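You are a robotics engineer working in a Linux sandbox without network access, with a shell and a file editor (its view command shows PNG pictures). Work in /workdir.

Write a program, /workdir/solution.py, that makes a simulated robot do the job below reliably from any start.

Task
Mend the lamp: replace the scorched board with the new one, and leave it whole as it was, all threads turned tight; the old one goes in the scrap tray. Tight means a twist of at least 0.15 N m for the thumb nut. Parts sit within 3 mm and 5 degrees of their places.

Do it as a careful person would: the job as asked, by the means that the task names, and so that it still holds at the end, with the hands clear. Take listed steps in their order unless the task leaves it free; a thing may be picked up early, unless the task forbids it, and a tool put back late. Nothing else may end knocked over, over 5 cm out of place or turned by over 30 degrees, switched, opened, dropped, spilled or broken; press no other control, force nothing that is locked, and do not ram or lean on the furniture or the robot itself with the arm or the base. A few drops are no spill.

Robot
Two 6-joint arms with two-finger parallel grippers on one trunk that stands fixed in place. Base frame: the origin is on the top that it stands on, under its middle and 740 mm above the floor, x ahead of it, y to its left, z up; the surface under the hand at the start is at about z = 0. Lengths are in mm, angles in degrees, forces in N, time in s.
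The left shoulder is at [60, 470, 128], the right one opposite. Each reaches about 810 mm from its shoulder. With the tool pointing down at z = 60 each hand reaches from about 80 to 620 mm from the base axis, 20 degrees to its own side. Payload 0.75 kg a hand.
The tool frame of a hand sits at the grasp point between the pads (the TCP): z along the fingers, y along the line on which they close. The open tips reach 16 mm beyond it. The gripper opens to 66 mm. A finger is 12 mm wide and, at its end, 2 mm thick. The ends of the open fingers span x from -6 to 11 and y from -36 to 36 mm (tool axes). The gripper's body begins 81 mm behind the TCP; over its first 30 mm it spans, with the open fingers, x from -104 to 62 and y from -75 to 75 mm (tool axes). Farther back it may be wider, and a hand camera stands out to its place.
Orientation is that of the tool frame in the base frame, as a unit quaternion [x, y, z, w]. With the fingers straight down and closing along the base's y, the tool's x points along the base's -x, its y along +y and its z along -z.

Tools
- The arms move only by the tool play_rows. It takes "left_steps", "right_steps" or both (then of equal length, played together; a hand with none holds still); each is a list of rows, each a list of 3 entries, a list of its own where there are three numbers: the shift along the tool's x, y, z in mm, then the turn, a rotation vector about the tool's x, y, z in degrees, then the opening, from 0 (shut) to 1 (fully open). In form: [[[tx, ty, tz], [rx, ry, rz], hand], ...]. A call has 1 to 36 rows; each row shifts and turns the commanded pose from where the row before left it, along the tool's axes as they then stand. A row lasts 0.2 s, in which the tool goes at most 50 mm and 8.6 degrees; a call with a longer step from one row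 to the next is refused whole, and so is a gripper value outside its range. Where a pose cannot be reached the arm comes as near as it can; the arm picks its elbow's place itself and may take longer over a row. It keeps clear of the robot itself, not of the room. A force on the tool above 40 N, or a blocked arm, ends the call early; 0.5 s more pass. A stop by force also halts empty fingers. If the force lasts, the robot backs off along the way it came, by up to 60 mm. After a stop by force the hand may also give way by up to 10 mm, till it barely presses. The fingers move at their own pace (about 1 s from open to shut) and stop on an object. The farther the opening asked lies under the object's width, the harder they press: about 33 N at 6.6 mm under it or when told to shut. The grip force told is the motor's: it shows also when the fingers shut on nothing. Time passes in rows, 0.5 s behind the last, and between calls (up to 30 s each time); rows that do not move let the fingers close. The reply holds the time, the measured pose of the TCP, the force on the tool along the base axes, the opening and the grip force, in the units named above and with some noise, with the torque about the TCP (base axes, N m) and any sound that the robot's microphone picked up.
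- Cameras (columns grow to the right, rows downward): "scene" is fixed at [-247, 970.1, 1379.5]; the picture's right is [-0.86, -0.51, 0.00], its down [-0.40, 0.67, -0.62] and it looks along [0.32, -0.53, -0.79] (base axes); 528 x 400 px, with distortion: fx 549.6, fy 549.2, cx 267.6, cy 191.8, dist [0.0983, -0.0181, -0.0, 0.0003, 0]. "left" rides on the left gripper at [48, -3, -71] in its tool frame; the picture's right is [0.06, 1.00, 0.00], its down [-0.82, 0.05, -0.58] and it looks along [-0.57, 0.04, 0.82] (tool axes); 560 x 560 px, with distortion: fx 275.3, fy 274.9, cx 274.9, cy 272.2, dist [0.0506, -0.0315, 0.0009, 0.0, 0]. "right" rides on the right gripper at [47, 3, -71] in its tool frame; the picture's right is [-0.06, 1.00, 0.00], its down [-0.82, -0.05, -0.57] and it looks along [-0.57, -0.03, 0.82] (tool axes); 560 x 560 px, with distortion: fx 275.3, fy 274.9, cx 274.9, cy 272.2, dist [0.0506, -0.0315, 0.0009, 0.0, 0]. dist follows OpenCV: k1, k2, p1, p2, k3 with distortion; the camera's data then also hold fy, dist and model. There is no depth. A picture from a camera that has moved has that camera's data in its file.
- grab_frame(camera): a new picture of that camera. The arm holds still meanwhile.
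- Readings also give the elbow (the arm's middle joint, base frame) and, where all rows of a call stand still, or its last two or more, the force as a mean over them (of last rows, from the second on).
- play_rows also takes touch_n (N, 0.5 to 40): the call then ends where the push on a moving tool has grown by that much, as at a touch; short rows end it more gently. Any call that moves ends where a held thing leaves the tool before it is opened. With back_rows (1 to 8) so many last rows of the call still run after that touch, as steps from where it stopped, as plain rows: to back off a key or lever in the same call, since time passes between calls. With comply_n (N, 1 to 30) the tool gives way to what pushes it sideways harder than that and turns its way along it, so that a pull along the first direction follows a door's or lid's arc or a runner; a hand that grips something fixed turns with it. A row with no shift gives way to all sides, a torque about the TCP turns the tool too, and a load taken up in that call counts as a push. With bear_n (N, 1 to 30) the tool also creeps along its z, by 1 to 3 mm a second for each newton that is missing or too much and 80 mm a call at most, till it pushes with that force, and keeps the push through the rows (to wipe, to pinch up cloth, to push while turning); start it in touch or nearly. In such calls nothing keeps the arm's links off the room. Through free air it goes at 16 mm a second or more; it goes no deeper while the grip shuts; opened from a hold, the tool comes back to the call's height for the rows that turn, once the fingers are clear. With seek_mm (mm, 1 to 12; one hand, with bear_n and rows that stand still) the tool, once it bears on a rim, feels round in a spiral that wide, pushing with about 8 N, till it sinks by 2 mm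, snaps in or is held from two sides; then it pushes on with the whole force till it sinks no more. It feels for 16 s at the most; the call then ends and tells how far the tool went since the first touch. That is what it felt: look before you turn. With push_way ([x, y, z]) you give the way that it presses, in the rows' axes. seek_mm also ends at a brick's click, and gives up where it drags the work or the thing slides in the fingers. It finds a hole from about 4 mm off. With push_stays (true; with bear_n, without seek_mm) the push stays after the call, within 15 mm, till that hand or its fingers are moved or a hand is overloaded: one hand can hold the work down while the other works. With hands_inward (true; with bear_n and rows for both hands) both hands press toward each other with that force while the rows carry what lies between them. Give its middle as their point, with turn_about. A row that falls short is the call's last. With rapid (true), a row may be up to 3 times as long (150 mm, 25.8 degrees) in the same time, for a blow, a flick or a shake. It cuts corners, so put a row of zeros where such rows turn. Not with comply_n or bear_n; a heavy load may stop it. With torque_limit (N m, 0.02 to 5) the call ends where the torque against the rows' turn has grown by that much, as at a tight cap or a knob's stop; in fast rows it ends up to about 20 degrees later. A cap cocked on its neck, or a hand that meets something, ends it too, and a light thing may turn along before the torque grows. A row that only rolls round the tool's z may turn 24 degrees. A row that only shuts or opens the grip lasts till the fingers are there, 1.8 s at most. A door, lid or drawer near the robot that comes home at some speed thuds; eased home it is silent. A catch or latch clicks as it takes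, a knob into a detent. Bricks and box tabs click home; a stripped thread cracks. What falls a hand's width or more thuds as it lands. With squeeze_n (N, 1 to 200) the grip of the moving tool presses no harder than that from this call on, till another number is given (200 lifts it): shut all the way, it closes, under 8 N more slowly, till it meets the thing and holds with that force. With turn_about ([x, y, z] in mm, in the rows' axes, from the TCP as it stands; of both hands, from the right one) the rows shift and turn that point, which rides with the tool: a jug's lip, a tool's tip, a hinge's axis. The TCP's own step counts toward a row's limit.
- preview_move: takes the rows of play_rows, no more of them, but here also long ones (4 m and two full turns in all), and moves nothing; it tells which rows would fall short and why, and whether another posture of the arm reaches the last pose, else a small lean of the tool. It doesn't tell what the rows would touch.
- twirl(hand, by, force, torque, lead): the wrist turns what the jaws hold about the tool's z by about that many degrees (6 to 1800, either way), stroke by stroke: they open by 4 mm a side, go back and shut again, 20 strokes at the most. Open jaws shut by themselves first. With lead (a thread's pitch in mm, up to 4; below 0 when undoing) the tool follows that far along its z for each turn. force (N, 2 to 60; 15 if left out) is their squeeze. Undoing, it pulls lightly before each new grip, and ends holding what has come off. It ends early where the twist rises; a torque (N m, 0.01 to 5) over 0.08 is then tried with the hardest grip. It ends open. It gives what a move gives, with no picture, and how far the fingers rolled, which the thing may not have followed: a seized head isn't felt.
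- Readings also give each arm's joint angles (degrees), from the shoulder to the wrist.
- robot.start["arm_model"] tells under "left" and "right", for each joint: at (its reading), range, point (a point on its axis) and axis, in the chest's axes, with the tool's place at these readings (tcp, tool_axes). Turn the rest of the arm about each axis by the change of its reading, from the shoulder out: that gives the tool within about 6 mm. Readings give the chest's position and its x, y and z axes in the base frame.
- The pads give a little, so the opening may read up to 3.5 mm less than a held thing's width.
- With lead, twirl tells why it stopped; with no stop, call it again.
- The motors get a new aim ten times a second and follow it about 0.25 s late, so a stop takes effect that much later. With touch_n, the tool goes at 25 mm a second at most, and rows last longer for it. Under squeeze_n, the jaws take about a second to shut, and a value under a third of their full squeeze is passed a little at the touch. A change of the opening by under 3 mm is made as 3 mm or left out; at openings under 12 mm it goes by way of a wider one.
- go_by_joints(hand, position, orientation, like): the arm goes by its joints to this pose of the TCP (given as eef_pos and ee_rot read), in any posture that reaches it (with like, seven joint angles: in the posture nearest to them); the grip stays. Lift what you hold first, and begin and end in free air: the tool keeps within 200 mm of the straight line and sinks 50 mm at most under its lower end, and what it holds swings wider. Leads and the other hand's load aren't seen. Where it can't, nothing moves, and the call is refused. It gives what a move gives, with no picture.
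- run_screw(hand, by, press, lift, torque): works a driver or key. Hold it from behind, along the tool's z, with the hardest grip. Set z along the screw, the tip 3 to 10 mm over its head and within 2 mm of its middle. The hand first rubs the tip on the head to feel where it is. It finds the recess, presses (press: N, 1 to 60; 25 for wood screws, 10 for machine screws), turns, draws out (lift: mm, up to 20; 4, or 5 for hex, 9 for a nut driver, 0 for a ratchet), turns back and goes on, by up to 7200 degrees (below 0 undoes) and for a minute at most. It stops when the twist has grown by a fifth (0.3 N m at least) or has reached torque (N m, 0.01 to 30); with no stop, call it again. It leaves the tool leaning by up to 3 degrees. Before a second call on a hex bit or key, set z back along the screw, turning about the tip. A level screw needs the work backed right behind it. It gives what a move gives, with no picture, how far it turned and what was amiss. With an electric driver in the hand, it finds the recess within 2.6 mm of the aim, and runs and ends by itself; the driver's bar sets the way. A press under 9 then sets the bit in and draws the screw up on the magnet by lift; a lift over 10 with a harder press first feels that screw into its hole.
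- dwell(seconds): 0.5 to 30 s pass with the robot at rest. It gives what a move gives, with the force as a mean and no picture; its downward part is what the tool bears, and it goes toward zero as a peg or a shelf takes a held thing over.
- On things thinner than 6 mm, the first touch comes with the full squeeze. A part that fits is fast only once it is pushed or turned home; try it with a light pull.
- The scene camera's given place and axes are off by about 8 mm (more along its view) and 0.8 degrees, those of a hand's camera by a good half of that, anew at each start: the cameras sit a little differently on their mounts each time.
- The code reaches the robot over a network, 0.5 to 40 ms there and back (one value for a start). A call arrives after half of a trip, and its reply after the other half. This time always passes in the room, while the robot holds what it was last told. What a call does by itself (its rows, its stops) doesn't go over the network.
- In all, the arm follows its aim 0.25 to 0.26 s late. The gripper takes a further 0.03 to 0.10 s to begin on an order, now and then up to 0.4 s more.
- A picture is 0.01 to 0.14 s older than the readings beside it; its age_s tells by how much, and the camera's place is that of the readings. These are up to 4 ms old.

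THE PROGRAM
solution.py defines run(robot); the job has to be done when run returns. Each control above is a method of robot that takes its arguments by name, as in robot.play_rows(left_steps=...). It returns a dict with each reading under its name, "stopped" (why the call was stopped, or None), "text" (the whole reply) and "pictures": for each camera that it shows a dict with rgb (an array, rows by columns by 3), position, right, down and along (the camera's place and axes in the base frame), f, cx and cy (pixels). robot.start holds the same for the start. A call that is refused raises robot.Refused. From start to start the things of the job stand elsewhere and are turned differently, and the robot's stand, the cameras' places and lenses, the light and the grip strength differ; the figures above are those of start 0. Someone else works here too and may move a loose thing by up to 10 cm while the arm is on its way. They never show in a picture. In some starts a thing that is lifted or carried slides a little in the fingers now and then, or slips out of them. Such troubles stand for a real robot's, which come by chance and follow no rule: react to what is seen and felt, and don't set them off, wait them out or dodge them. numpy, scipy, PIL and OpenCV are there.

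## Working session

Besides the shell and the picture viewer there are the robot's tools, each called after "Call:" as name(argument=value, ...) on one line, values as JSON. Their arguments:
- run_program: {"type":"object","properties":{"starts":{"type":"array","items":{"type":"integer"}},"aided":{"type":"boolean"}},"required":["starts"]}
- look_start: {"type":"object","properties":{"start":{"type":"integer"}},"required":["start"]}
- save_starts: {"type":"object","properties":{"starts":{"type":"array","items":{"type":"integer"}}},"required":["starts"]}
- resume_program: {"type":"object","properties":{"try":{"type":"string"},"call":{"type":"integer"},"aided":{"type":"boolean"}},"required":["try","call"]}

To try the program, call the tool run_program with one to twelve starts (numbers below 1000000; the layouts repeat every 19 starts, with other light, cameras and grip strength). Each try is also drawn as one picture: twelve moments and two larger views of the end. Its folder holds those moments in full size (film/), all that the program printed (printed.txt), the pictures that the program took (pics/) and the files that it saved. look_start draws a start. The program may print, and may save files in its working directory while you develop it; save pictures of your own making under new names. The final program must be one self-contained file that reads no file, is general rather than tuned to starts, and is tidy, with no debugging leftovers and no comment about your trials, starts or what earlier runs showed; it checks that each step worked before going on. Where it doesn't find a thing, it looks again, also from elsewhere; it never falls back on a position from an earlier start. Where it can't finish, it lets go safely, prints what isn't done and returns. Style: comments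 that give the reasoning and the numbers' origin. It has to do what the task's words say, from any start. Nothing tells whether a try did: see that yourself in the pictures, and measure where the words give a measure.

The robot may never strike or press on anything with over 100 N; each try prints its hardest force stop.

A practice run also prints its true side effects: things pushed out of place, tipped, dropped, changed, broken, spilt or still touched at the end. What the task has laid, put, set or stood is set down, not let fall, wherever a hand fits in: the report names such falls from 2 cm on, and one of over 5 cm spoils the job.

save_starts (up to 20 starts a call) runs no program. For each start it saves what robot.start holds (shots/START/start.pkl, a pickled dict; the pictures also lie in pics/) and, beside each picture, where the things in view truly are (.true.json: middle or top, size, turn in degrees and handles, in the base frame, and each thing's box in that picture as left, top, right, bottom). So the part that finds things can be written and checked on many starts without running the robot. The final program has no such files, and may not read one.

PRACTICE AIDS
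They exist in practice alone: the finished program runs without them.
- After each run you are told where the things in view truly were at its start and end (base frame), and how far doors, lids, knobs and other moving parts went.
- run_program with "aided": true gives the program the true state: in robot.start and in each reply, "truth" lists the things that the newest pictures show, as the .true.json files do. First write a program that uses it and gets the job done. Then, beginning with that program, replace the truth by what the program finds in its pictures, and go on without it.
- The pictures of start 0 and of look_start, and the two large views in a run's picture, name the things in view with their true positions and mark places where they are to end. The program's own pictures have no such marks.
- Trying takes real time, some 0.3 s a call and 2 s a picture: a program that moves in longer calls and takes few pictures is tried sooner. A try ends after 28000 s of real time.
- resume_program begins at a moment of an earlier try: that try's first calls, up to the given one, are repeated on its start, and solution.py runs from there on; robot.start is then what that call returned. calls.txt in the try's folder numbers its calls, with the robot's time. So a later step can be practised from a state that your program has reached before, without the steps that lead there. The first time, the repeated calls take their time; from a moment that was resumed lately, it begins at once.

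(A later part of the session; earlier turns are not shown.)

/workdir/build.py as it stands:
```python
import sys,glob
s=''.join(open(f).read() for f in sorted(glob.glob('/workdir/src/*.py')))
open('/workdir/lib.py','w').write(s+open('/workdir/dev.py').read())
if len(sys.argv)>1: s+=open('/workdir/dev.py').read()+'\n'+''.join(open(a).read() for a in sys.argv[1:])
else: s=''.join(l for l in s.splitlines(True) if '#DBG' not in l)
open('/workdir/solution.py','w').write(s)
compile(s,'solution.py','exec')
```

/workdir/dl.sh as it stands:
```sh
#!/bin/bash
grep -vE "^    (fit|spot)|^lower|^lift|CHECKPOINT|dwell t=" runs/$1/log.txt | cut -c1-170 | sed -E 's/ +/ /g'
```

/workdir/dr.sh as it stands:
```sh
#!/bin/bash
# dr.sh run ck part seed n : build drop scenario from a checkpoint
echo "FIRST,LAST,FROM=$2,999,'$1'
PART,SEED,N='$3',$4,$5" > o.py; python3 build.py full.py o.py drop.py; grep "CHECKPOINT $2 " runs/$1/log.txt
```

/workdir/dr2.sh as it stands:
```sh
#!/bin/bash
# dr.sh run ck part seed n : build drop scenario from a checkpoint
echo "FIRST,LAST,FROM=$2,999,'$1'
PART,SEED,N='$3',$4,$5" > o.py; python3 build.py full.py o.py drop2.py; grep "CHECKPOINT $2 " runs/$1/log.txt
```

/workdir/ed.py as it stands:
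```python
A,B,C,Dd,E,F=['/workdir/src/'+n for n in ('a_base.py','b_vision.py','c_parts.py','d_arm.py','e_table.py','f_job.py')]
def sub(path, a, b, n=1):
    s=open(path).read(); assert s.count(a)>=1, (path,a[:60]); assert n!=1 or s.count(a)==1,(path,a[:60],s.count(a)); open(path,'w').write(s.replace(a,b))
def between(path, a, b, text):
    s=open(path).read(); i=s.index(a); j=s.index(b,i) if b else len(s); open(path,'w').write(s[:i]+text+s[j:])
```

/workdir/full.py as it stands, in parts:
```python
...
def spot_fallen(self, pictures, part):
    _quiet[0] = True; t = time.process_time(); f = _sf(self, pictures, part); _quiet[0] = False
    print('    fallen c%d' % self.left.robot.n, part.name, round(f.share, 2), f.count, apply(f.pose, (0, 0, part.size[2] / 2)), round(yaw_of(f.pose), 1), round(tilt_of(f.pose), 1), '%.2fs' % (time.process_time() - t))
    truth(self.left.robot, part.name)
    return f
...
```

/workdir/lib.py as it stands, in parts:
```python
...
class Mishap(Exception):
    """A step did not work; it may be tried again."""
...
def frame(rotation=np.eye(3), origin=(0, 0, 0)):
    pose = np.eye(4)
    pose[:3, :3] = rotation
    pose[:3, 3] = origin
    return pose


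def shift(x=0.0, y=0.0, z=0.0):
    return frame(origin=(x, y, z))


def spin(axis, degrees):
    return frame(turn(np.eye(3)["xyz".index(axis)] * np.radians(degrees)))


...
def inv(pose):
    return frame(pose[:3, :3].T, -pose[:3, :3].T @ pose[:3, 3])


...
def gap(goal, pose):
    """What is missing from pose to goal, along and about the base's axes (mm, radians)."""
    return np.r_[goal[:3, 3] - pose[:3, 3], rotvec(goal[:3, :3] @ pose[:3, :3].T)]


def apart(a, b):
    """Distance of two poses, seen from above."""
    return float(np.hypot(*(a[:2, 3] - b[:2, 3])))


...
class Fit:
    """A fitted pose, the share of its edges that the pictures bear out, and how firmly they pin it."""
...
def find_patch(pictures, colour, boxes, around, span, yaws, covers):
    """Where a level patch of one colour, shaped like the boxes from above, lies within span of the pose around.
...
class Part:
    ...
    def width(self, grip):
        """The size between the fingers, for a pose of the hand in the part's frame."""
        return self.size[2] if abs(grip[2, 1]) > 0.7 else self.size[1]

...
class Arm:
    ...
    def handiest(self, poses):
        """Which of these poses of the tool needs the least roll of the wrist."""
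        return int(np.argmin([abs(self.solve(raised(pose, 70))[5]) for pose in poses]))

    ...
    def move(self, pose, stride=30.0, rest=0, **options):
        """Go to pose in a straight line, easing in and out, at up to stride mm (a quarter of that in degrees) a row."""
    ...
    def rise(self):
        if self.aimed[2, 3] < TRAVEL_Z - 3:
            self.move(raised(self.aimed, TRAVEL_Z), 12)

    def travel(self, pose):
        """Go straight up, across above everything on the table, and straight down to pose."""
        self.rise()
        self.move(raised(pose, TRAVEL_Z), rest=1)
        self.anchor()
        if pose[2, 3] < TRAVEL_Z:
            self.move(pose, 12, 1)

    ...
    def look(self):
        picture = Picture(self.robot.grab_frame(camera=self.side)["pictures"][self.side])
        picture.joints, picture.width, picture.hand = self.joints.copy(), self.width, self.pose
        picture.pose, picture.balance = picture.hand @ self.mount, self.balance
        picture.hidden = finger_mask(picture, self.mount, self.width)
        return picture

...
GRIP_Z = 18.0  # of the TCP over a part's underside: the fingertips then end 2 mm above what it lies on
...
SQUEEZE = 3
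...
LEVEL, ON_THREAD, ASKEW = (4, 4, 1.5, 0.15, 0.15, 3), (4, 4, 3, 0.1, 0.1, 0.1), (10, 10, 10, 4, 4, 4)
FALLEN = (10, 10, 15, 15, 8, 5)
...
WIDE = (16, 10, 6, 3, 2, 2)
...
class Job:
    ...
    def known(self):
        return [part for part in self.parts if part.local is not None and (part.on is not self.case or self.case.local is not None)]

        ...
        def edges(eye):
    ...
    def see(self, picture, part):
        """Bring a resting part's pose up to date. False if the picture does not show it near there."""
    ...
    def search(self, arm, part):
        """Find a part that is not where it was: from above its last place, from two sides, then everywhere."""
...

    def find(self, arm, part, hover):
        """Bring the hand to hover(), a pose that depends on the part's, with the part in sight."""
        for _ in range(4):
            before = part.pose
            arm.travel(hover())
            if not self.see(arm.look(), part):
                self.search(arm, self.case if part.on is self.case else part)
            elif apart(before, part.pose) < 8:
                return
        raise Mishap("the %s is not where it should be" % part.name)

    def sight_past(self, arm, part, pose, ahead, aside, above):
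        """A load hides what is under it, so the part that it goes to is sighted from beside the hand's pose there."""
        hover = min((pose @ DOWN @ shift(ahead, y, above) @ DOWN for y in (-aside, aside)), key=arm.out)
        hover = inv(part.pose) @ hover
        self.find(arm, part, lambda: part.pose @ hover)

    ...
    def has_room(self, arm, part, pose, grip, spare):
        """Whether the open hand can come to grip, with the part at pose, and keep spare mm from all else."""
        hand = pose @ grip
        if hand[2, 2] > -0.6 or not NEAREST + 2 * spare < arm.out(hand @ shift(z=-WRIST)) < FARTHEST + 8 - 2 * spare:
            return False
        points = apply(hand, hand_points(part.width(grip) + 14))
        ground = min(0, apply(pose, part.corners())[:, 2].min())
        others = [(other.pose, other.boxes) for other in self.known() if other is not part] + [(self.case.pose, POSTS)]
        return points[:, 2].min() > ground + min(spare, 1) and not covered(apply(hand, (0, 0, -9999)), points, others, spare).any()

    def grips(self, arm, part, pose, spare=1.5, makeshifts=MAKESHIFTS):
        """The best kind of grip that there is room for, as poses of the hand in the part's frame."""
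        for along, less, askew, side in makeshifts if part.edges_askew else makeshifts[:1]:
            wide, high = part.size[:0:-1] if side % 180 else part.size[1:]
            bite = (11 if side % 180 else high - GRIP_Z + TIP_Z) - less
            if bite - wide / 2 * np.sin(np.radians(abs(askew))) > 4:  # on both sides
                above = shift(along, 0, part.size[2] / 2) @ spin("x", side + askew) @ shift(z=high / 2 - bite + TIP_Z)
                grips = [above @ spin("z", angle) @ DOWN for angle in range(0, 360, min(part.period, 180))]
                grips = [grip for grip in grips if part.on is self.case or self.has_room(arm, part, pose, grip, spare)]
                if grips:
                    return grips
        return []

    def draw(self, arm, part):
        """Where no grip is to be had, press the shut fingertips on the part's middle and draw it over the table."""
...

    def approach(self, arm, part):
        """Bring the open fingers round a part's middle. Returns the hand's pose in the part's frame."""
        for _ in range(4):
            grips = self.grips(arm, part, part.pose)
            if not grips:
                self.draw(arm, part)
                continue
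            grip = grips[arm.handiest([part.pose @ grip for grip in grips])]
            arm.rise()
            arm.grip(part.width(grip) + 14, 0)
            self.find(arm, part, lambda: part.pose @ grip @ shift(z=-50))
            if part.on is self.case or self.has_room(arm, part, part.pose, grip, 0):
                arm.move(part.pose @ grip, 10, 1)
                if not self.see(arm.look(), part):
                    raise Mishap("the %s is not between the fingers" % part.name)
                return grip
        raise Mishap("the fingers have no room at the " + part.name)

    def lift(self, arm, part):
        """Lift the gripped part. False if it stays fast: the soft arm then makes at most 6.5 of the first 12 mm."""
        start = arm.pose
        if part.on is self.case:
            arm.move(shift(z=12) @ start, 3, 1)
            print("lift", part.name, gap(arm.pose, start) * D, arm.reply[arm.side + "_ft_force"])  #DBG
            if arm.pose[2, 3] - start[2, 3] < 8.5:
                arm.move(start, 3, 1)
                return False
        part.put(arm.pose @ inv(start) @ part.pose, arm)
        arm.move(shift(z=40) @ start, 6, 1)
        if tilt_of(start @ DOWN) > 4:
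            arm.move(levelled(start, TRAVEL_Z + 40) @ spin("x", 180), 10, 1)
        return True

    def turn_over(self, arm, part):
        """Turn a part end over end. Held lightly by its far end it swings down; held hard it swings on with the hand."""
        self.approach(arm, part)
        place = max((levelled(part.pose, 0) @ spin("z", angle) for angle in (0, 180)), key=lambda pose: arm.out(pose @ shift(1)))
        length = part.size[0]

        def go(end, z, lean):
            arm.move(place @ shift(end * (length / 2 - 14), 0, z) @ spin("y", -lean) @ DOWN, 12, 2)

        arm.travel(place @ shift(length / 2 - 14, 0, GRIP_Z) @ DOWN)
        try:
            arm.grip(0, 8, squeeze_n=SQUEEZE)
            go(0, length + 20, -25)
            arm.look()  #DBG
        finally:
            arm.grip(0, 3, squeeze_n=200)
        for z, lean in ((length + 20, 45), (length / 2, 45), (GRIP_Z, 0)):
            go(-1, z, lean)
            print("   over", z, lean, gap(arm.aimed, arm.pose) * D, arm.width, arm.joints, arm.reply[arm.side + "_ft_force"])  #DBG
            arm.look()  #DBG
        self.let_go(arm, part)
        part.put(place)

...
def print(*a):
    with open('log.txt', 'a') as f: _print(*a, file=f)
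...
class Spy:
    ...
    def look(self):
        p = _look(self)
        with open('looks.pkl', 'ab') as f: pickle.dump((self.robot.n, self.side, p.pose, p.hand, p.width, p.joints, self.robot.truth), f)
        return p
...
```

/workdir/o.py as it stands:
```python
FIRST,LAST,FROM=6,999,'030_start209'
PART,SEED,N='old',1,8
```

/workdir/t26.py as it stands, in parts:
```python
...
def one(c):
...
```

```bash
cd /workdir && python3 - <<'E'
from ed import *
between(F, '    def find(self, arm, part, hover):', '    def sight_past(', '''    def sight(self, arm, part, hover):
        """Go to hover and look at the part. True if it is still about where it was, else it is searched for."""
        before = part.pose
        arm.travel(hover)
        if self.see(arm.look(), part):
            return apart(before, part.pose) < 8
        self.search(arm, self.case if part.on is self.case else part)
        return False

    def find(self, arm, part, hover):
        """Bring the hand to hover(), a pose that depends on the part's, with the part in sight."""
        if not any(self.sight(arm, part, hover()) for _ in range(4)):
            raise Mishap("the %s is not where it should be" % part.name)

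''')
between(F, '    def approach(self, arm, part):', '    def lift(', '''    def approach(self, arm, part):
        """Bring the open fingers round a part's middle. Returns the hand's pose in the part's frame."""
        for _ in range(7):
            grips = self.grips(arm, part, part.pose)
            if not grips:
                self.draw(arm, part)
                continue
            grip = grips[arm.handiest([part.pose @ grip for grip in grips])]
            arm.rise()
            arm.grip(part.width(grip) + 14, 0)
            if self.sight(arm, part, part.pose @ grip @ shift(z=-50)) and self.has_room(arm, part, part.pose, grip, 0):
                arm.move(part.pose @ grip, 10, 1)
                if not self.see(arm.look(), part):
                    raise Mishap("the %s is not between the fingers" % part.name)
                return grip
        raise Mishap("the fingers do not get to the " + part.name)

''')
sub(F, "if part.on is self.case or self.has_room(arm, part, pose, grip, spare)]", "if self.has_room(arm, part, pose, grip, spare)]")
sub(F, '''        hand = pose @ grip
        if hand[2, 2]''', '''        hand = pose @ grip
        if part.on is self.case:
            return True
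        if hand[2, 2]''')
E
grep -n "CHECKPOINT 10[04]" runs/045_start209/log.txt; ./dr2.sh 045_start209 100 old 2 8
```

```text
5:CHECKPOINT 100 call 333 t 467.9
131:CHECKPOINT 104 call 670 t 984.4
CHECKPOINT 100 call 333 t 467.9
```

Call:
resume_program(try="045_start209", call=333, aided=true)

```text
start 209: the program ran to its end; ended at 1445 s after 694 calls; force stops 0; side effects: none; picture: runs/046_start209/film.png
truly, at the start (base frame, mm): lamp case middle [359.0, 108.0, 33.0], turned -120.0 degrees; new board middle [205.0, 326.0, 6.0], turned 113.0 degrees; lamp reflector middle [359.0, 108.0, 41.0], turned -120.0 degrees; lamp lens middle [359.0, 108.0, 57.0], turned -120.0 degrees; thumb nut middle [411.0, 197.0, 63.0], turned -120.0 degrees; thumb nut middle [306.0, 19.0, 63.0], turned -120.0 degrees; scrap tray top [315.0, -210.0, 4.0], turned -109.0 degrees; scrap tray middle [315.0, -210.0, 14.0], turned -109.0 degrees; leaflet middle [613.0, 164.0, 133.0], turned -91.0 degrees
truly, at the end (base frame, mm): lamp case middle [356.0, 110.0, 33.0], turned -120.0 degrees; new board middle [205.0, 326.0, 6.0], turned 113.0 degrees; lamp reflector middle [281.0, 373.0, 9.0], turned -60.0 degrees; lamp lens middle [451.0, 474.0, 8.0], turned 60.0 degrees; thumb nut middle [330.0, 523.0, 8.0], turned -170.0 degrees; thumb nut middle [332.0, 453.0, 8.0], turned -179.0 degrees; scorched board middle [298.0, -203.0, 10.0], turned 69.0 degrees; scrap tray top [297.0, -205.0, 4.0], turned -111.0 degrees; scrap tray middle [297.0, -205.0, 14.0], turned -111.0 degrees
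```

```bash
cd /workdir && ./dl.sh 046_start209 | cut -c1-200 | grep -v "^ over"
```

```text
STEP scrap call 333
 fallen c346 scorched board 0.94 361 [ 216.44 -181.82 6.25] 72.0 178.3 12.61s
STEP 0 drop scorched board call 417 t 603
DROPPED at [-33.76 -28.15 93.58 -0.08 0.08 -10.17]
 truth scorched board [330.0, -246.0, 22.0] 67.0 10 [140.0, 30.0, 12.0]
STEP scrap call 438
 fallen c451 scorched board 0.78 982 [ 337.04 -256.67 21.8 ] 66.0 10.0 12.78s
 truth scorched board [330.0, -246.0, 22.0] 67.0 10 [140.0, 30.0, 12.0]
STEP 1 drop scorched board call 499 t 721
DROPPED at [-57.82 13.84 93.02 0.24 0.17 28.67]
 truth scorched board [306.0, -251.0, 23.0] 83.0 11 [140.0, 30.0, 12.0]
STEP scrap call 519
 fallen c532 scorched board 0.89 1026 [ 313.79 -261.54 22.2 ] 81.7 10.5 10.80s
 truth scorched board [306.0, -251.0, 23.0] 83.0 11 [140.0, 30.0, 12.0]
 fallen c544 scorched board 0.89 1057 [ 313.34 -261.53 23.81] 81.7 11.1 10.49s
 truth scorched board [306.0, -251.0, 23.0] 83.0 11 [140.0, 30.0, 12.0]
STEP 2 drop scorched board call 575 t 842
DROPPED at [-43.52 -62.12 92.63 0.13 0.15 7.32]
 truth scorched board [398.0, -281.0, 6.0] 62.0 180 [140.0, 30.0, 12.0]
STEP scrap call 593
 fallen c606 scorched board 0.87 355 [ 404.18 -292.24 5.22] 61.0 178.4 12.31s
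 truth scorched board [398.0, -281.0, 6.0] 62.0 180 [140.0, 30.0, 12.0]
 fallen c618 scorched board 0.55 793 [ 404.3 -292.32 5.09] 61.0 0.9 12.66s
 truth scorched board [398.0, -281.0, 6.0] 62.0 180 [140.0, 30.0, 12.0]
 fallen c644 scorched board 0.91 375 [ 404.31 -292.24 5.29] 61.0 179.9 12.37s
 truth scorched board [398.0, -281.0, 6.0] 62.0 180 [140.0, 30.0, 12.0]
STEP 3 drop scorched board call 716 t 1078
DROPPED at [21.5 8.57 93.22 0.12 0.25 -7.55]
 truth scorched board [305.0, -182.0, 10.0] -118.0 0 [140.0, 30.0, 12.0]
STEP scrap call 734
STEP 4 drop scorched board call 766 t 1133
 [call 782] heard: thud
DROPPED at [-8.9 24.05 94.36 -0.06 -0.04 11.52]
 truth scorched board [280.0, -206.0, 10.0] -99.0 0 [140.0, 30.0, 12.0]
STEP scrap call 784
STEP 5 drop scorched board call 835 t 1215
DROPPED at [ 18.56 65.46 93.39 0.03 -0.04 -14.8 ]
 truth scorched board [222.0, -141.0, 6.0] -124.0 0 [140.0, 30.0, 12.0]
STEP scrap call 856
STEP 6 drop scorched board call 895 t 1282
DROPPED at [-15.18 -43.5 93.52 0.1 0.1 21.17]
 truth scorched board [306.0, -229.0, 10.0] -87.0 0 [140.0, 30.0, 12.0]
STEP scrap call 913
STEP 7 drop scorched board call 949 t 1344
DROPPED at [ 1.55 54.93 94.12 0.09 -0.06 10.23]
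 truth scorched board [328.0, -199.0, 10.0] -96.0 0 [140.0, 30.0, 12.0]
STEP scrap call 969
The lamp is mended.
END call 1027 t 1444.9
```

```bash
cd /workdir; sed -n 1,60p src/b_vision.py; sed -n 1,25p src/f_job.py; sed -n 138,190p src/f_job.py
```

```text
# ---------------------------------------------------------------- pictures

class Picture:
    """One camera picture, its lens and (as .pose) where the camera is believed to be."""

    def __init__(self, data):
        axes = np.array([data["right"], data["down"], data["along"]], float).T
        self.pose = frame(Rotation.from_matrix(axes).as_matrix(), data["position"])
        self.focal = np.array([data["f"], data.get("fy", data["f"])], float)
        self.centre = np.array([data["cx"], data["cy"]], float)
        self.dist = np.array(data.get("dist", np.zeros(5)), float)
        self.rgb = np.asarray(data["rgb"])
        self.smooth = cv2.GaussianBlur(self.rgb.astype(np.float32), (0, 0), 0.7)
        self.size = np.array(self.rgb.shape[1::-1])
        self.hidden = np.zeros(self.rgb.shape[:2], np.uint8)
        self.balance = np.ones(3)

    def pixel(self, points):
        """Project points given in the camera's frame."""
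        depth = np.maximum(points[..., 2], 1e-3)
        x, y = points[..., 0] / depth, points[..., 1] / depth
        k1, k2, p1, p2, k3 = self.dist
        r2 = np.minimum(x * x + y * y, 2.2)  # beyond the picture's corner the polynomial folds back
        gain = 1 + r2 * (k1 + r2 * (k2 + r2 * k3))
        bent = [x * gain + 2 * p1 * x * y + p2 * (r2 + 2 * x * x),
                y * gain + p1 * (r2 + 2 * y * y) + 2 * p2 * x * y]
        return np.stack(bent, -1) * self.focal + self.centre

    def shows(self, points):
        """Pixels of points in the camera's frame, and whether each is in the picture and not behind a finger."""
        pixels = self.pixel(points)
        ok = (points[..., 2] > 15) & (pixels > 3).all(-1) & (pixels < self.size - 4).all(-1)
        whole = np.clip(np.round(pixels), 0, self.size - 1).astype(int)
        return pixels, ok & (self.hidden[whole[..., 1], whole[..., 0]] == 0)

    def sample(self, pixels, image=None):
        pixels = np.clip(pixels, -9, 9999).astype(np.float32)
        return cv2.remap(self.smooth if image is None else image, pixels[..., 0], pixels[..., 1],
                         cv2.INTER_LINEAR, borderMode=cv2.BORDER_REPLICATE)


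# An edge is a row of 12 numbers: point, tangent, outward direction, and the way in RGB
# in which the inside differs from the outside (zeros: any way).
RED, YELLOW, PALE = (1, -0.5, -0.5), (0.5, 0.2, -0.7), (-0.3, 0.6, 0.6)
DARK, BRIGHT, ANY = (-0.3, -0.3, -0.5), (0.5, 0.3, 0.2), (0, 0, 0)


def edge_rows(points, tangent, outward, sense):
    return np.hstack([points] + [np.broadcast_to(v, points.shape) for v in (tangent, outward, sense)])


def line(start, end, outward, sense, pitch=3.0):
    start, end = np.array(start, float), np.array(end, float)
    count = max(2, int(np.linalg.norm(end - start) / pitch))
    points = start + (end - start) * ((np.arange(count) + 0.5) / count)[:, None]
    return edge_rows(points, unit(end - start), outward, sense)




# ---------------------------------------------------------------- the job

GRIP_Z = 18.0  # of the TCP over a part's underside: the fingertips then end 2 mm above what it lies on
NUT_HOME, NUT_LOOSE = 55.0, 61.0  # a nut's underside when tight, and on the stud's unthreaded end
CLEAR_OF_NUT = 38.0  # an opening with 8 mm to spare on either side, for the lamp creeps by up to 4 mm
SQUEEZE = 3
STROKE = 155.0  # the wrist rolls 175 degrees either way; on the left arm a rising angle undoes a nut
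THREAD = 2020.0  # degrees: a nut rises by 1 mm a turn, and by 5.6 mm in all

# Grips, the plain one first: mm off the part's middle, mm less deep, degrees askew, and which side is up.
MAKESHIFTS = sorted(itertools.product((0, -15, 15, -35, 35), (0, 3, 6, 9), (0, -7, 7, -14, 14), (0, -90, 90, 180)),
                    key=lambda grip: np.abs(grip) @ [1 / 15, 1 / 3, 1 / 7, 1 / 90])

# How far a part may lie off its expected pose: mm along and degrees about its own axes.
LEVEL, ON_THREAD, ASKEW = (4, 4, 1.5, 0.15, 0.15, 3), (4, 4, 3, 0.1, 0.1, 0.1), (10, 10, 10, 4, 4, 4)
FALLEN = (10, 10, 15, 15, 8, 5)
IN_FINGERS = (4, 1, 3, 1, 5, 1)  # the pads leave it free to slide and to turn between them
WIDE = (16, 10, 6, 3, 2, 2)

# Hand poses (see Arm.post) from which the camera covers the arm's part of the table, over all that stands there.
SURVEY = ((370, 45, 340, 20), (370, 70, 340, 20), (200, 85, 320, 0), (200, 45, 320, 0),
          (230, 15, 320, 0), (200, -15, 320, 0), (370, 5, 340, 20))

        for post in SURVEY:
            arm.move(arm.post(*post), rest=1)
            yield arm.look()

    def spot_anywhere(self, pictures, part, sigma=LEVEL):
        fits = [self.spot(picture, part, shift(*picture.hand[:2, 3]), 400, sigma) for picture in pictures]
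        return max([fit for fit in fits if fit.share > GOOD] or fits)

    def spot_fallen(self, pictures, part):
        """Search for a part that may lean on something or lie on it. Only views from several sides tell such poses apart."""
        others = [(other.pose, other.boxes + other.patch) for other in self.known() if other is not part]
        face, side = ([((0, 0, 0), part.size[axes] / 2)] for axes in ([0, 1, 2], [0, 2, 1]))
        pale = is_white if part.colour is is_green else part.colour
        fits = []
        for colour, boxes, covers in ((part.colour, part.patch, []), (pale, side, []), (is_other, face, others)):
            patches = [find_patch(pictures, colour, boxes, shift(*part.pose[:2, 3], z), 160, range(0, 180, 5), covers)
                       for z in range(10, 85, 12)]
            for middle, _ in sorted(patches, key=lambda patch: patch[1])[-2:]:
                for pitch, roll in itertools.product((-12, 0, 12), range(-100, 101, 25)):
                    guess = middle @ shift(z=-8) @ spin("y", pitch) @ spin("x", roll) @ shift(z=-part.size[2] / 2)
                    fits.append(self.fit(pictures, part, guess, FALLEN, WIDE))
        best, centre = (0, Fit(part.pose)), shift(z=part.size[2] / 2)
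        for fit, angle, flip in itertools.product(sorted(fits, reverse=True)[:8], range(0, part.period, 180), (0, 180)):
            guess = fit.pose @ centre @ spin("z", angle) @ spin("x", flip) @ inv(centre)
            pose = self.fit(pictures, part, guess, FALLEN, WIDE).pose
            each = [self.fit(picture, part, pose, ASKEW, (3, 2)) for picture in pictures]
            share, count = np.mean([one.share for one in each]), sum(one.count for one in each)
            # Face down a part has fewer edges to bear out; the reflector is the same either way, and counts as face up.
            best = max(best, (share ** 3 * count * (1 + 0.1 * np.sign(pose[2, 2])), Fit(pose, share, count)))
        return best[1]

    def search(self, arm, part):
        """Find a part that is not where it was: from above its last place, from two sides, then everywhere."""
        pictures, fit = [], Fit(None)
        for angle in (0, 70, -70) if part.local is not None else ():
            pictures.append(self.view(arm, part.pose, 270, angle))
            fit = max(fit, self.spot(pictures[-1], part, levelled(part.pose, 0), 160), key=lambda fit: fit.share)
            if fit.share > (SURE if part.edges_askew else GOOD):
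                break
        else:
            fallen = self.spot_fallen(pictures, part) if part.edges_askew and pictures else fit
            if fallen.share > max(GOOD, fit.share):
                return part.put(fallen.pose, views=pictures)
        if fit.share < GOOD:
            fit = self.spot_anywhere(list(self.sweep(arm)), part)
        if fit.share < GOOD:
            raise Mishap("the %s is not to be seen" % part.name)
        part.put(levelled(fit.pose, 0))

    def sight(self, arm, part, hover):
        """Go to hover and look at the part. True if it is still about where it was, else it is searched for."""
        before = part.pose
        arm.travel(hover)
```

```bash
cd /workdir && python3 - <<'E'
from ed import *
sub(F, "SQUEEZE = 3\n", "")
sub(F, '''            arm.grip(0, 8, squeeze_n=SQUEEZE)
''', '''            arm.grip(0, 8, squeeze_n=3)  # bears the weight, but not its moment
''')
sub(F, '''            arm.look()  #DBG
        finally:''', '''        finally:''')
sub(F, '''            print("   over", z, lean, gap(arm.aimed, arm.pose) * D, arm.width, arm.joints, arm.reply[arm.side + "_ft_force"])  #DBG
            arm.look()  #DBG
''', '')
sub(F, '''        for z, lean in ((length + 20, 45), (length / 2, 45), (GRIP_Z, 0)):
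''', '''        for z, lean in ((length + 20, 45), (length / 2, 45), (GRIP_Z, 0)):  # the table turns it the rest of the way
''')
between(F, '    def spot_fallen(', '    def search(', '''    def spot_fallen(self, pictures, part):
        """Search for a part that may lean on something or lie on it, which takes views from several sides."""
        others = [other for other in self.known() if other is not part]
        covers = [(other.pose, other.boxes + other.patch) for other in others]
        face, side = ([((0, 0, 0), part.size[axes] / 2)] for axes in ([0, 1, 2], [0, 2, 1]))
        side_colour = is_red if part is self.lens else is_white
        centre, fits = shift(z=part.size[2] / 2), []
        for colour, boxes, left_out in ((part.colour, part.patch, []), (side_colour, side, []), (is_other, face, covers)):
            patches = [find_patch(pictures, colour, boxes, shift(*part.pose[:2, 3], z), 160, range(0, 180, 5), left_out)
                       for z in range(10, 85, 12)]
            for middle, _ in sorted(patches, key=lambda patch: patch[1])[-2:]:  # the heights at which the views agree best
                for pitch, roll in itertools.product((-12, 0, 12), range(-100, 101, 25)):
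                    guess = middle @ shift(z=-8) @ spin("y", pitch) @ spin("x", roll) @ inv(centre)
                    fits.append(self.fit(pictures, part, guess, FALLEN, WIDE))
        # The two boards have the same edges.
        fits = [fit for fit in fits if all(apart(fit.pose, other.pose) > 25 for other in others if other.edges is part.edges)]
        best = (0, Fit(part.pose))
        for fit, angle, flip in itertools.product(sorted(fits, reverse=True)[:8], range(0, part.period, 180), (0, 180)):
            guess = fit.pose @ centre @ spin("z", angle) @ spin("x", flip) @ inv(centre)
            pose = self.fit(pictures, part, guess, FALLEN, WIDE).pose
            each = [self.fit(picture, part, pose, ASKEW, (3, 2)) for picture in pictures]
            share, count = np.mean([one.share for one in each]), sum(one.count for one in each)
            # Face down a part has fewer edges to bear out; the reflector is the same either way, and counts as face up.
            best = max(best, (share ** 3 * count * (1 + 0.1 * np.sign(pose[2, 2])), Fit(pose, share, count)))
        return best[1]

''')
E
python3 build.py full.py; OMP_NUM_THREADS=1 OPENBLAS_NUM_THREADS=1 timeout 570 python3 t26.py 037 040 045 046 043
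```

```text
ok  037_start209 344 new board 0.81 346 err 3.4 tilt 87 truth [321.0, 4.0, 49.0] 87 12s
BAD 040_start209 572 new board 0.83 359 err 115.4 tilt 179 truth [385.0, 58.0, 99.0] 0 13s
ok  040_start209 746 new board 0.83 990 err 3.7 tilt 3 truth [344.0, 127.0, 42.0] 3 14s
ok  040_start209 783 new board 0.83 1027 err 3.7 tilt 16 truth [383.0, 158.0, 58.0] 17 14s
ok  040_start209 817 new board 0.69 307 err 6.1 tilt 78 truth [404.0, 62.0, 15.0] 90 13s
ok  040_start209 979 new board 0.93 1080 err 3.6 tilt 0 truth [321.0, 13.0, 38.0] 0 13s
BAD 043_start202 752 lens 0.98 651 err 9.8 tilt 44 truth [438.0, 162.0, 24.0] 44 21s
ok  043_start202 843 lens 0.97 507 err 5.6 tilt 178 truth [223.0, 131.0, 8.0] 180 21s
ok  043_start202 925 lens 0.97 541 err 5.8 tilt 179 truth [184.0, 87.0, 8.0] 180 21s
BAD 043_start202 1063 lens 0.98 761 err 8.4 tilt 1 truth [339.0, 141.0, 58.0] 0 19s
BAD 045_start209 346 scorched board 0.94 361 err 99.7 tilt 178 truth [255.0, -187.0, 98.0] 0 13s
BAD 045_start209 460 scorched board 0.89 1043 err 14.3 tilt 11 truth [325.0, -164.0, 24.0] 11 12s
BAD 045_start209 535 scorched board 0.95 1070 err 14.2 tilt 11 truth [339.0, -177.0, 23.0] 11 12s
BAD 045_start209 596 scorched board 0.89 1069 err 12.1 tilt 11 truth [278.0, -248.0, 24.0] 11 13s
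BAD 045_start209 683 scorched board 0.83 321 err 14.1 tilt 83 truth [272.0, -224.0, 19.0] 90 12s
BAD 045_start209 837 scorched board 0.86 1019 err 12.7 tilt 10 truth [316.0, -251.0, 23.0] 11 13s
BAD 046_start209 451 scorched board 0.78 982 err 12.8 tilt 10 truth [330.0, -246.0, 22.0] 10 13s
BAD 046_start209 532 scorched board 0.89 1026 err 13.1 tilt 10 truth [306.0, -251.0, 23.0] 11 13s
BAD 046_start209 606 scorched board 0.87 354 err 12.8 tilt 178 truth [398.0, -281.0, 6.0] 180 16s
```

```bash
cd /workdir && python3 build.py full.py
```

```text
(no output)
```

Call:
run_program(starts=[210,211,212,213,214,215,216,217,218,219,220,221], aided=true)

```text
start 210: the program ran to its end; ended at 950 s after 706 calls; force stops 0; side effects: none; picture: runs/047_start210/film.png
truly, at the start (base frame, mm): lamp case middle [364.0, 79.0, 33.0], turned -80.0 degrees; new board middle [89.0, 235.0, 6.0], turned 179.0 degrees; lamp reflector middle [364.0, 79.0, 41.0], turned -80.0 degrees; lamp lens middle [364.0, 79.0, 57.0], turned -80.0 degrees; thumb nut middle [346.0, 181.0, 63.0], turned -80.0 degrees; thumb nut middle [381.0, -22.0, 63.0], turned -80.0 degrees; scrap tray top [335.0, -208.0, 4.0], turned -144.0 degrees; scrap tray middle [335.0, -208.0, 14.0], turned -144.0 degrees; leaflet middle [576.0, -14.0, 133.0], turned -89.0 degrees
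truly, at the end (base frame, mm): lamp case middle [365.0, 79.0, 33.0], turned -80.0 degrees; lamp reflector middle [366.0, 79.0, 41.0], turned -80.0 degrees; lamp lens middle [365.0, 79.0, 57.0], turned -80.0 degrees; thumb nut middle [348.0, 180.0, 63.0], turned 165.0 degrees; thumb nut middle [382.0, -23.0, 63.0], turned 146.0 degrees; scorched board middle [334.0, -208.0, 10.0], turned -144.0 degrees; scrap tray top [335.0, -208.0, 4.0], turned -144.0 degrees; scrap tray middle [335.0, -208.0, 14.0], turned -144.0 degrees

start 211: the program ran to its end; ended at 931 s after 699 calls; force stops 0; side effects: none; picture: runs/047_start211/film.png
truly, at the start (base frame, mm): lamp case middle [428.0, 71.0, 33.0], turned -92.0 degrees; new board middle [265.0, 222.0, 6.0], turned -128.0 degrees; lamp reflector middle [428.0, 71.0, 41.0], turned -92.0 degrees; lamp lens middle [428.0, 71.0, 57.0], turned -92.0 degrees; thumb nut middle [432.0, 174.0, 63.0], turned -92.0 degrees; thumb nut middle [424.0, -32.0, 63.0], turned -92.0 degrees; scrap tray top [213.0, -181.0, 4.0], turned 77.0 degrees; scrap tray middle [213.0, -181.0, 14.0], turned 77.0 degrees; leaflet middle [651.0, -200.0, 133.0], turned -88.0 degrees
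truly, at the end (base frame, mm): lamp case middle [431.0, 75.0, 33.0], turned -91.0 degrees; lamp reflector middle [432.0, 75.0, 41.0], turned -91.0 degrees; lamp lens middle [432.0, 75.0, 57.0], turned -91.0 degrees; thumb nut middle [434.0, 178.0, 63.0], turned 140.0 degrees; thumb nut middle [429.0, -28.0, 63.0], turned 114.0 degrees; scorched board middle [212.0, -182.0, 10.0], turned -104.0 degrees; scrap tray top [213.0, -181.0, 4.0], turned 77.0 degrees; scrap tray middle [213.0, -181.0, 14.0], turned 77.0 degrees

start 212: the program ran to its end; ended at 864 s after 664 calls; force stops 0; side effects: none; picture: runs/047_start212/film.png
truly, at the start (base frame, mm): lamp case middle [247.0, 159.0, 33.0], turned -164.0 degrees; new board middle [346.0, 307.0, 6.0], turned -42.0 degrees; lamp reflector middle [247.0, 159.0, 41.0], turned -164.0 degrees; lamp lens middle [247.0, 159.0, 57.0], turned -164.0 degrees; thumb nut middle [345.0, 188.0, 63.0], turned -164.0 degrees; thumb nut middle [148.0, 131.0, 63.0], turned -164.0 degrees; scrap tray top [289.0, -184.0, 4.0], turned -81.0 degrees; scrap tray middle [289.0, -184.0, 14.0], turned -81.0 degrees; leaflet middle [598.0, 179.0, 133.0], turned -100.0 degrees
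truly, at the end (base frame, mm): lamp case middle [244.0, 166.0, 33.0], turned -164.0 degrees; lamp reflector middle [244.0, 165.0, 41.0], turned -163.0 degrees; lamp lens middle [244.0, 165.0, 57.0], turned -164.0 degrees; thumb nut middle [343.0, 195.0, 63.0], turned 85.0 degrees; thumb nut middle [145.0, 137.0, 63.0], turned 115.0 degrees; scorched board middle [285.0, -185.0, 10.0], turned -81.0 degrees; scrap tray top [285.0, -185.0, 4.0], turned -81.0 degrees; scrap tray middle [285.0, -185.0, 14.0], turned -81.0 degrees

start 213: the program ran to its end; ended at 845 s after 637 calls; force stops 0; side effects: none; picture: runs/047_start213/film.png
truly, at the start (base frame, mm): lamp case middle [337.0, 148.0, 33.0], turned -78.0 degrees; new board middle [204.0, 23.0, 6.0], turned 75.0 degrees; lamp reflector middle [337.0, 148.0, 41.0], turned -78.0 degrees; lamp lens middle [337.0, 148.0, 57.0], turned -78.0 degrees; thumb nut middle [316.0, 249.0, 63.0], turned -78.0 degrees; thumb nut middle [357.0, 47.0, 63.0], turned -78.0 degrees; scrap tray top [289.0, -267.0, 4.0], turned -82.0 degrees; leaflet middle [565.0, 26.0, 133.0], turned -94.0 degrees; scrap tray middle [289.0, -267.0, 14.0], turned -82.0 degrees
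truly, at the end (base frame, mm): lamp case middle [329.0, 149.0, 33.0], turned -81.0 degrees; lamp reflector middle [329.0, 149.0, 41.0], turned -81.0 degrees; lamp lens middle [329.0, 150.0, 57.0], turned -81.0 degrees; thumb nut middle [313.0, 250.0, 63.0], turned 128.0 degrees; thumb nut middle [345.0, 47.0, 63.0], turned 155.0 degrees; scorched board middle [289.0, -268.0, 10.0], turned -82.0 degrees; scrap tray top [289.0, -267.0, 4.0], turned -82.0 degrees; scrap tray middle [289.0, -267.0, 14.0], turned -82.0 degrees

start 214: the program ran to its end; ended at 708 s after 548 calls; force stops 0; side effects: none; picture: runs/047_start214/film.png
truly, at the start (base frame, mm): lamp case middle [372.0, 190.0, 33.0], turned -97.0 degrees; new board middle [78.0, 339.0, 6.0], turned -169.0 degrees; lamp reflector middle [372.0, 190.0, 41.0], turned -97.0 degrees; lamp lens middle [372.0, 190.0, 57.0], turned -97.0 degrees; thumb nut middle [384.0, 292.0, 63.0], turned -97.0 degrees; thumb nut middle [360.0, 87.0, 63.0], turned -97.0 degrees; scrap tray top [182.0, 116.0, 4.0], turned 99.0 degrees
truly, at the end (base frame, mm): lamp case middle [368.0, 191.0, 33.0], turned -94.0 degrees; lamp reflector middle [368.0, 192.0, 41.0], turned -95.0 degrees; lamp lens middle [368.0, 192.0, 58.0], turned -95.0 degrees; thumb nut middle [376.0, 294.0, 63.0], turned 136.0 degrees; thumb nut middle [321.0, 447.0, 8.0], turned -128.0 degrees; scorched board middle [181.0, 116.0, 10.0], turned -82.0 degrees; scrap tray top [182.0, 116.0, 4.0], turned 99.0 degrees; scrap tray middle [182.0, 116.0, 14.0], turned 99.0 degrees

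start 215: the program ran to its end; ended at 928 s after 691 calls; force stops 0; side effects: none; picture: runs/047_start215/film.png
truly, at the start (base frame, mm): lamp case middle [416.0, 74.0, 33.0], turned -95.0 degrees; new board middle [174.0, 229.0, 6.0], turned 160.0 degrees; lamp reflector middle [416.0, 74.0, 41.0], turned -95.0 degrees; lamp lens middle [416.0, 74.0, 57.0], turned -95.0 degrees; thumb nut middle [424.0, 176.0, 63.0], turned -95.0 degrees; thumb nut middle [408.0, -29.0, 63.0], turned -95.0 degrees; scrap tray top [218.0, -213.0, 4.0], turned 63.0 degrees; scrap tray middle [218.0, -213.0, 14.0], turned 63.0 degrees; leaflet middle [669.0, -6.0, 133.0], turned -86.0 degrees
truly, at the end (base frame, mm): lamp case middle [415.0, 74.0, 33.0], turned -95.0 degrees; lamp reflector middle [416.0, 74.0, 41.0], turned -94.0 degrees; lamp lens middle [415.0, 73.0, 57.0], turned -95.0 degrees; thumb nut middle [424.0, 177.0, 63.0], turned 158.0 degrees; thumb nut middle [407.0, -28.0, 63.0], turned 148.0 degrees; scorched board middle [220.0, -212.0, 10.0], turned -117.0 degrees; scrap tray top [218.0, -213.0, 4.0], turned 63.0 degrees; scrap tray middle [218.0, -213.0, 14.0], turned 63.0 degrees

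start 216: the program ran to its end; ended at 1058 s after 735 calls; force stops 0; side effects: none; picture: runs/047_start216/film.png
truly, at the start (base frame, mm): lamp case middle [430.0, -37.0, 33.0], turned -125.0 degrees; new board middle [252.0, 128.0, 6.0], turned 103.0 degrees; lamp reflector middle [430.0, -37.0, 41.0], turned -125.0 degrees; lamp lens middle [430.0, -37.0, 57.0], turned -125.0 degrees; thumb nut middle [489.0, 48.0, 63.0], turned -125.0 degrees; thumb nut middle [371.0, -121.0, 63.0], turned -125.0 degrees; scrap tray middle [407.0, -322.0, 14.0], turned -58.0 degrees; leaflet middle [670.0, -21.0, 133.0], turned -94.0 degrees
truly, at the end (base frame, mm): lamp case middle [433.0, -42.0, 33.0], turned -127.0 degrees; lamp reflector middle [434.0, -43.0, 41.0], turned -127.0 degrees; lamp lens middle [434.0, -43.0, 57.0], turned -127.0 degrees; thumb nut middle [495.0, 40.0, 63.0], turned 107.0 degrees; thumb nut middle [371.0, -124.0, 63.0], turned 136.0 degrees; scorched board middle [404.0, -325.0, 10.0], turned 121.0 degrees; scrap tray top [403.0, -325.0, 4.0], turned -58.0 degrees; scrap tray middle [403.0, -325.0, 14.0], turned -58.0 degrees

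start 217: the program ran to its end; ended at 853 s after 616 calls; force stops 0; side effects: none; picture: runs/047_start217/film.png
truly, at the start (base frame, mm): lamp case middle [211.0, 46.0, 33.0], turned -110.0 degrees; new board middle [235.0, 281.0, 6.0], turned -27.0 degrees; lamp reflector middle [211.0, 46.0, 41.0], turned -110.0 degrees; lamp lens middle [211.0, 46.0, 57.0], turned -110.0 degrees; thumb nut middle [245.0, 143.0, 63.0], turned -110.0 degrees; thumb nut middle [176.0, -51.0, 63.0], turned -110.0 degrees; scrap tray top [327.0, -257.0, 4.0], turned -59.0 degrees; scrap tray middle [327.0, -257.0, 14.0], turned -59.0 degrees; leaflet middle [592.0, 41.0, 133.0], turned -101.0 degrees
truly, at the end (base frame, mm): lamp case middle [201.0, 52.0, 33.0], turned -112.0 degrees; lamp reflector middle [201.0, 53.0, 41.0], turned -112.0 degrees; lamp lens middle [201.0, 53.0, 57.0], turned -112.0 degrees; thumb nut middle [241.0, 147.0, 63.0], turned 107.0 degrees; thumb nut middle [162.0, -43.0, 63.0], turned 141.0 degrees; scorched board middle [327.0, -257.0, 10.0], turned -59.0 degrees; scrap tray top [327.0, -257.0, 4.0], turned -59.0 degrees; scrap tray middle [327.0, -257.0, 14.0], turned -59.0 degrees

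start 218: the program ran to its end; ended at 875 s after 641 calls; force stops 0; side effects: none; picture: runs/047_start218/film.png
truly, at the start (base frame, mm): lamp case middle [333.0, 29.0, 33.0], turned -156.0 degrees; new board middle [221.0, 384.0, 6.0], turned -88.0 degrees; lamp reflector middle [333.0, 29.0, 41.0], turned -156.0 degrees; lamp lens middle [333.0, 29.0, 57.0], turned -156.0 degrees; thumb nut middle [427.0, 71.0, 63.0], turned -156.0 degrees; thumb nut middle [239.0, -13.0, 63.0], turned -156.0 degrees; scrap tray top [174.0, -203.0, 4.0], turned -56.0 degrees; scrap tray middle [174.0, -203.0, 14.0], turned -56.0 degrees; leaflet middle [625.0, 181.0, 133.0], turned -89.0 degrees
truly, at the end (base frame, mm): lamp case middle [329.0, 36.0, 33.0], turned -154.0 degrees; lamp reflector middle [330.0, 35.0, 41.0], turned -154.0 degrees; lamp lens middle [330.0, 35.0, 57.0], turned -154.0 degrees; thumb nut middle [422.0, 81.0, 63.0], turned 85.0 degrees; thumb nut middle [237.0, -10.0, 63.0], turned 58.0 degrees; scorched board middle [170.0, -205.0, 10.0], turned -56.0 degrees; scrap tray top [170.0, -205.0, 4.0], turned -56.0 degrees; scrap tray middle [170.0, -205.0, 14.0], turned -56.0 degrees

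start 219: the program ran to its end; ended at 864 s after 610 calls; force stops 0; side effects: none; picture: runs/047_start219/film.png
truly, at the start (base frame, mm): lamp case middle [242.0, 99.0, 33.0], turned -107.0 degrees; new board middle [403.0, 206.0, 6.0], turned -120.0 degrees; lamp reflector middle [242.0, 99.0, 41.0], turned -107.0 degrees; lamp lens middle [242.0, 99.0, 57.0], turned -107.0 degrees; thumb nut middle [272.0, 198.0, 63.0], turned -107.0 degrees; thumb nut middle [212.0, 1.0, 63.0], turned -107.0 degrees; scrap tray top [243.0, -225.0, 4.0], turned -124.0 degrees; scrap tray middle [243.0, -225.0, 14.0], turned -124.0 degrees; leaflet middle [608.0, 11.0, 133.0], turned -101.0 degrees
truly, at the end (base frame, mm): lamp case middle [237.0, 102.0, 33.0], turned -108.0 degrees; lamp reflector middle [238.0, 103.0, 41.0], turned -108.0 degrees; lamp lens middle [238.0, 103.0, 57.0], turned -108.0 degrees; thumb nut middle [269.0, 200.0, 63.0], turned 102.0 degrees; thumb nut middle [205.0, 4.0, 63.0], turned 117.0 degrees; scorched board middle [240.0, -222.0, 10.0], turned -124.0 degrees; scrap tray top [240.0, -222.0, 4.0], turned -124.0 degrees; scrap tray middle [240.0, -222.0, 14.0], turned -124.0 degrees

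start 220: the program ran to its end; ended at 877 s after 657 calls; force stops 0; side effects: none; picture: runs/047_start220/film.png
truly, at the start (base frame, mm): lamp case middle [263.0, 96.0, 33.0], turned -77.0 degrees; new board middle [302.0, 404.0, 6.0], turned 119.0 degrees; lamp reflector middle [263.0, 96.0, 41.0], turned -77.0 degrees; lamp lens middle [263.0, 96.0, 57.0], turned -77.0 degrees; thumb nut middle [240.0, 197.0, 63.0], turned -77.0 degrees; thumb nut middle [285.0, -4.0, 63.0], turned -77.0 degrees; scrap tray top [257.0, -199.0, 4.0], turned -116.0 degrees; scrap tray middle [257.0, -199.0, 14.0], turned -116.0 degrees; leaflet middle [634.0, 209.0, 133.0], turned -101.0 degrees
truly, at the end (base frame, mm): lamp case middle [252.0, 99.0, 33.0], turned -80.0 degrees; lamp reflector middle [252.0, 98.0, 41.0], turned -80.0 degrees; lamp lens middle [251.0, 99.0, 57.0], turned -80.0 degrees; thumb nut middle [234.0, 200.0, 63.0], turned 150.0 degrees; thumb nut middle [270.0, -3.0, 63.0], turned 172.0 degrees; scorched board middle [257.0, -199.0, 10.0], turned -116.0 degrees; scrap tray top [257.0, -199.0, 4.0], turned -116.0 degrees; scrap tray middle [257.0, -199.0, 14.0], turned -116.0 degrees

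start 221: the program ran to its end; ended at 890 s after 654 calls; force stops 0; side effects: none; picture: runs/047_start221/film.png
truly, at the start (base frame, mm): lamp case middle [339.0, 129.0, 33.0], turned -112.0 degrees; new board middle [223.0, 398.0, 6.0], turned 123.0 degrees; lamp reflector middle [339.0, 129.0, 41.0], turned -112.0 degrees; lamp lens middle [339.0, 129.0, 57.0], turned -112.0 degrees; thumb nut middle [378.0, 224.0, 63.0], turned -112.0 degrees; thumb nut middle [300.0, 33.0, 63.0], turned -112.0 degrees; scrap tray top [245.0, -191.0, 4.0], turned -82.0 degrees; scrap tray middle [245.0, -191.0, 14.0], turned -82.0 degrees; leaflet middle [571.0, 111.0, 133.0], turned -84.0 degrees
truly, at the end (base frame, mm): lamp case middle [332.0, 133.0, 33.0], turned -113.0 degrees; lamp reflector middle [332.0, 133.0, 41.0], turned -113.0 degrees; lamp lens middle [332.0, 133.0, 57.0], turned -113.0 degrees; thumb nut middle [372.0, 228.0, 63.0], turned 125.0 degrees; thumb nut middle [292.0, 39.0, 63.0], turned 138.0 degrees; scorched board middle [245.0, -191.0, 10.0], turned -82.0 degrees; scrap tray top [245.0, -191.0, 4.0], turned -82.0 degrees; scrap tray middle [245.0, -191.0, 14.0], turned -82.0 degrees
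```

```bash
cd /workdir; for s in $(seq 210 221); do echo "== $s"; grep -hE "Could not|Not done|wound|twists|drawn|left the tool|Traceback|fallen" runs/047_start$s/log.txt | cut -c1-170; done
```

```text
== 210
Could not put back the reflector: the reflector is not between the fingers.
twists [0.32] 19.4
wound 2180.8158802512635 54.53225943995654
twists [0.4] 19.6
wound 2190.0987388721464 54.7632709042377
== 211
twists [0.37] 19.5
wound 2169.2688021477798 56.012712397711674
twists [0.02, 0.08, 0.03, 0.05, 0.05, -0.03, 0.04, 0.04, 0.01, 0.02, 0.0, 0.04] 19.1
twists [0.25, 0.3] 19.1
wound 2139.4029857973364 54.03799668680181
== 212
twists [0.12, 0.23, 0.28] 19.2
wound 2209.615743164385 54.943239784833104
Could not turn the second nut tight: the second nut does not go on.
twists [0.06, 0.01, 0.14, 0.21, 0.29] 19.2
wound 2160.3255503554647 54.174253524509965
== 213
twists [0.24, 0.25, 0.19] 20.3
wound 2184.7334446142127 55.528970610057556
twists [0.3] 19.8
wound 2181.7904158722085 54.431500394309396
== 214
drawn [-1.85 -2.19  0.07 -0.63  0.14 -0.27] [1.2, 14.3, 21.4]
twists [0.18, 0.21, 0.35] 20.4
wound 2137.233983240401 56.360292684090346
Could not turn the second nut tight: the second nut is not to be seen in the fingers.
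Could not turn the second nut tight: the second nut is not to be seen in the fingers.
Could not turn the second nut tight: the second nut is not to be seen in the fingers.
Could not turn the second nut tight: the second nut is not to be seen in the fingers.
Could not turn the second nut tight: the second nut is not to be seen in the fingers.
Could not turn the second nut tight: the second nut is not to be seen in the fingers.
Not done: turn the second nut tight; slide the lamp back to its place; look the lamp over.
== 215
  [call 358 play_rows t=502] {} stopped in row 9 (left hand): the held thing left the tool; the commanded pose is now the measured one
Could not fit the new board: stopped in row 9 (left hand): the held thing left the tool; the commanded pose is now the measured one.
twists [-0.01, 0.11, 0.24, 0.29] 19.0
wound 2154.967967182398 55.208790461952056
twists [0.12, 0.19, 0.26] 19.0
wound 2181.965315785733 55.3595188782874
== 216
Could not fit the new board: the new board does not go on.
twists [0.29] 20.0
wound 2170.662073984824 54.729814413000035
twists [0.25, 0.25, 0.27] 19.0
wound 2192.112343868765 54.87194595883294
== 217
twists [0.28] 19.8
wound 2181.3821202313193 55.60419991606952
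twists [0.37] 19.5
wound 2175.3466047106504 54.94761111375439
== 218
twists [0.29] 19.6
wound 2168.4523721361197 54.70359123005504
twists [0.31] 19.9
wound 2176.546577464445 54.98525870062765
== 219
twists [0.34] 19.2
wound 2165.1756180364505 54.154776335120836
twists [0.2, 0.24, 0.23] 19.0
wound 2191.9223674755435 54.111691031602454
== 220
twists [0.34] 20.0
wound 2140.196928939654 55.464396095439376
twists [0.18, 0.3] 19.0
wound 2192.3790072777115 53.87988796429324
== 221
twists [0.26] 19.5
wound 2155.6252049177483 55.24073873482348
Could not turn the second nut tight: the second nut does not go on.
twists [0.21, 0.21, 0.24] 19.2
wound 2187.7741691520287 54.884637071862294
```

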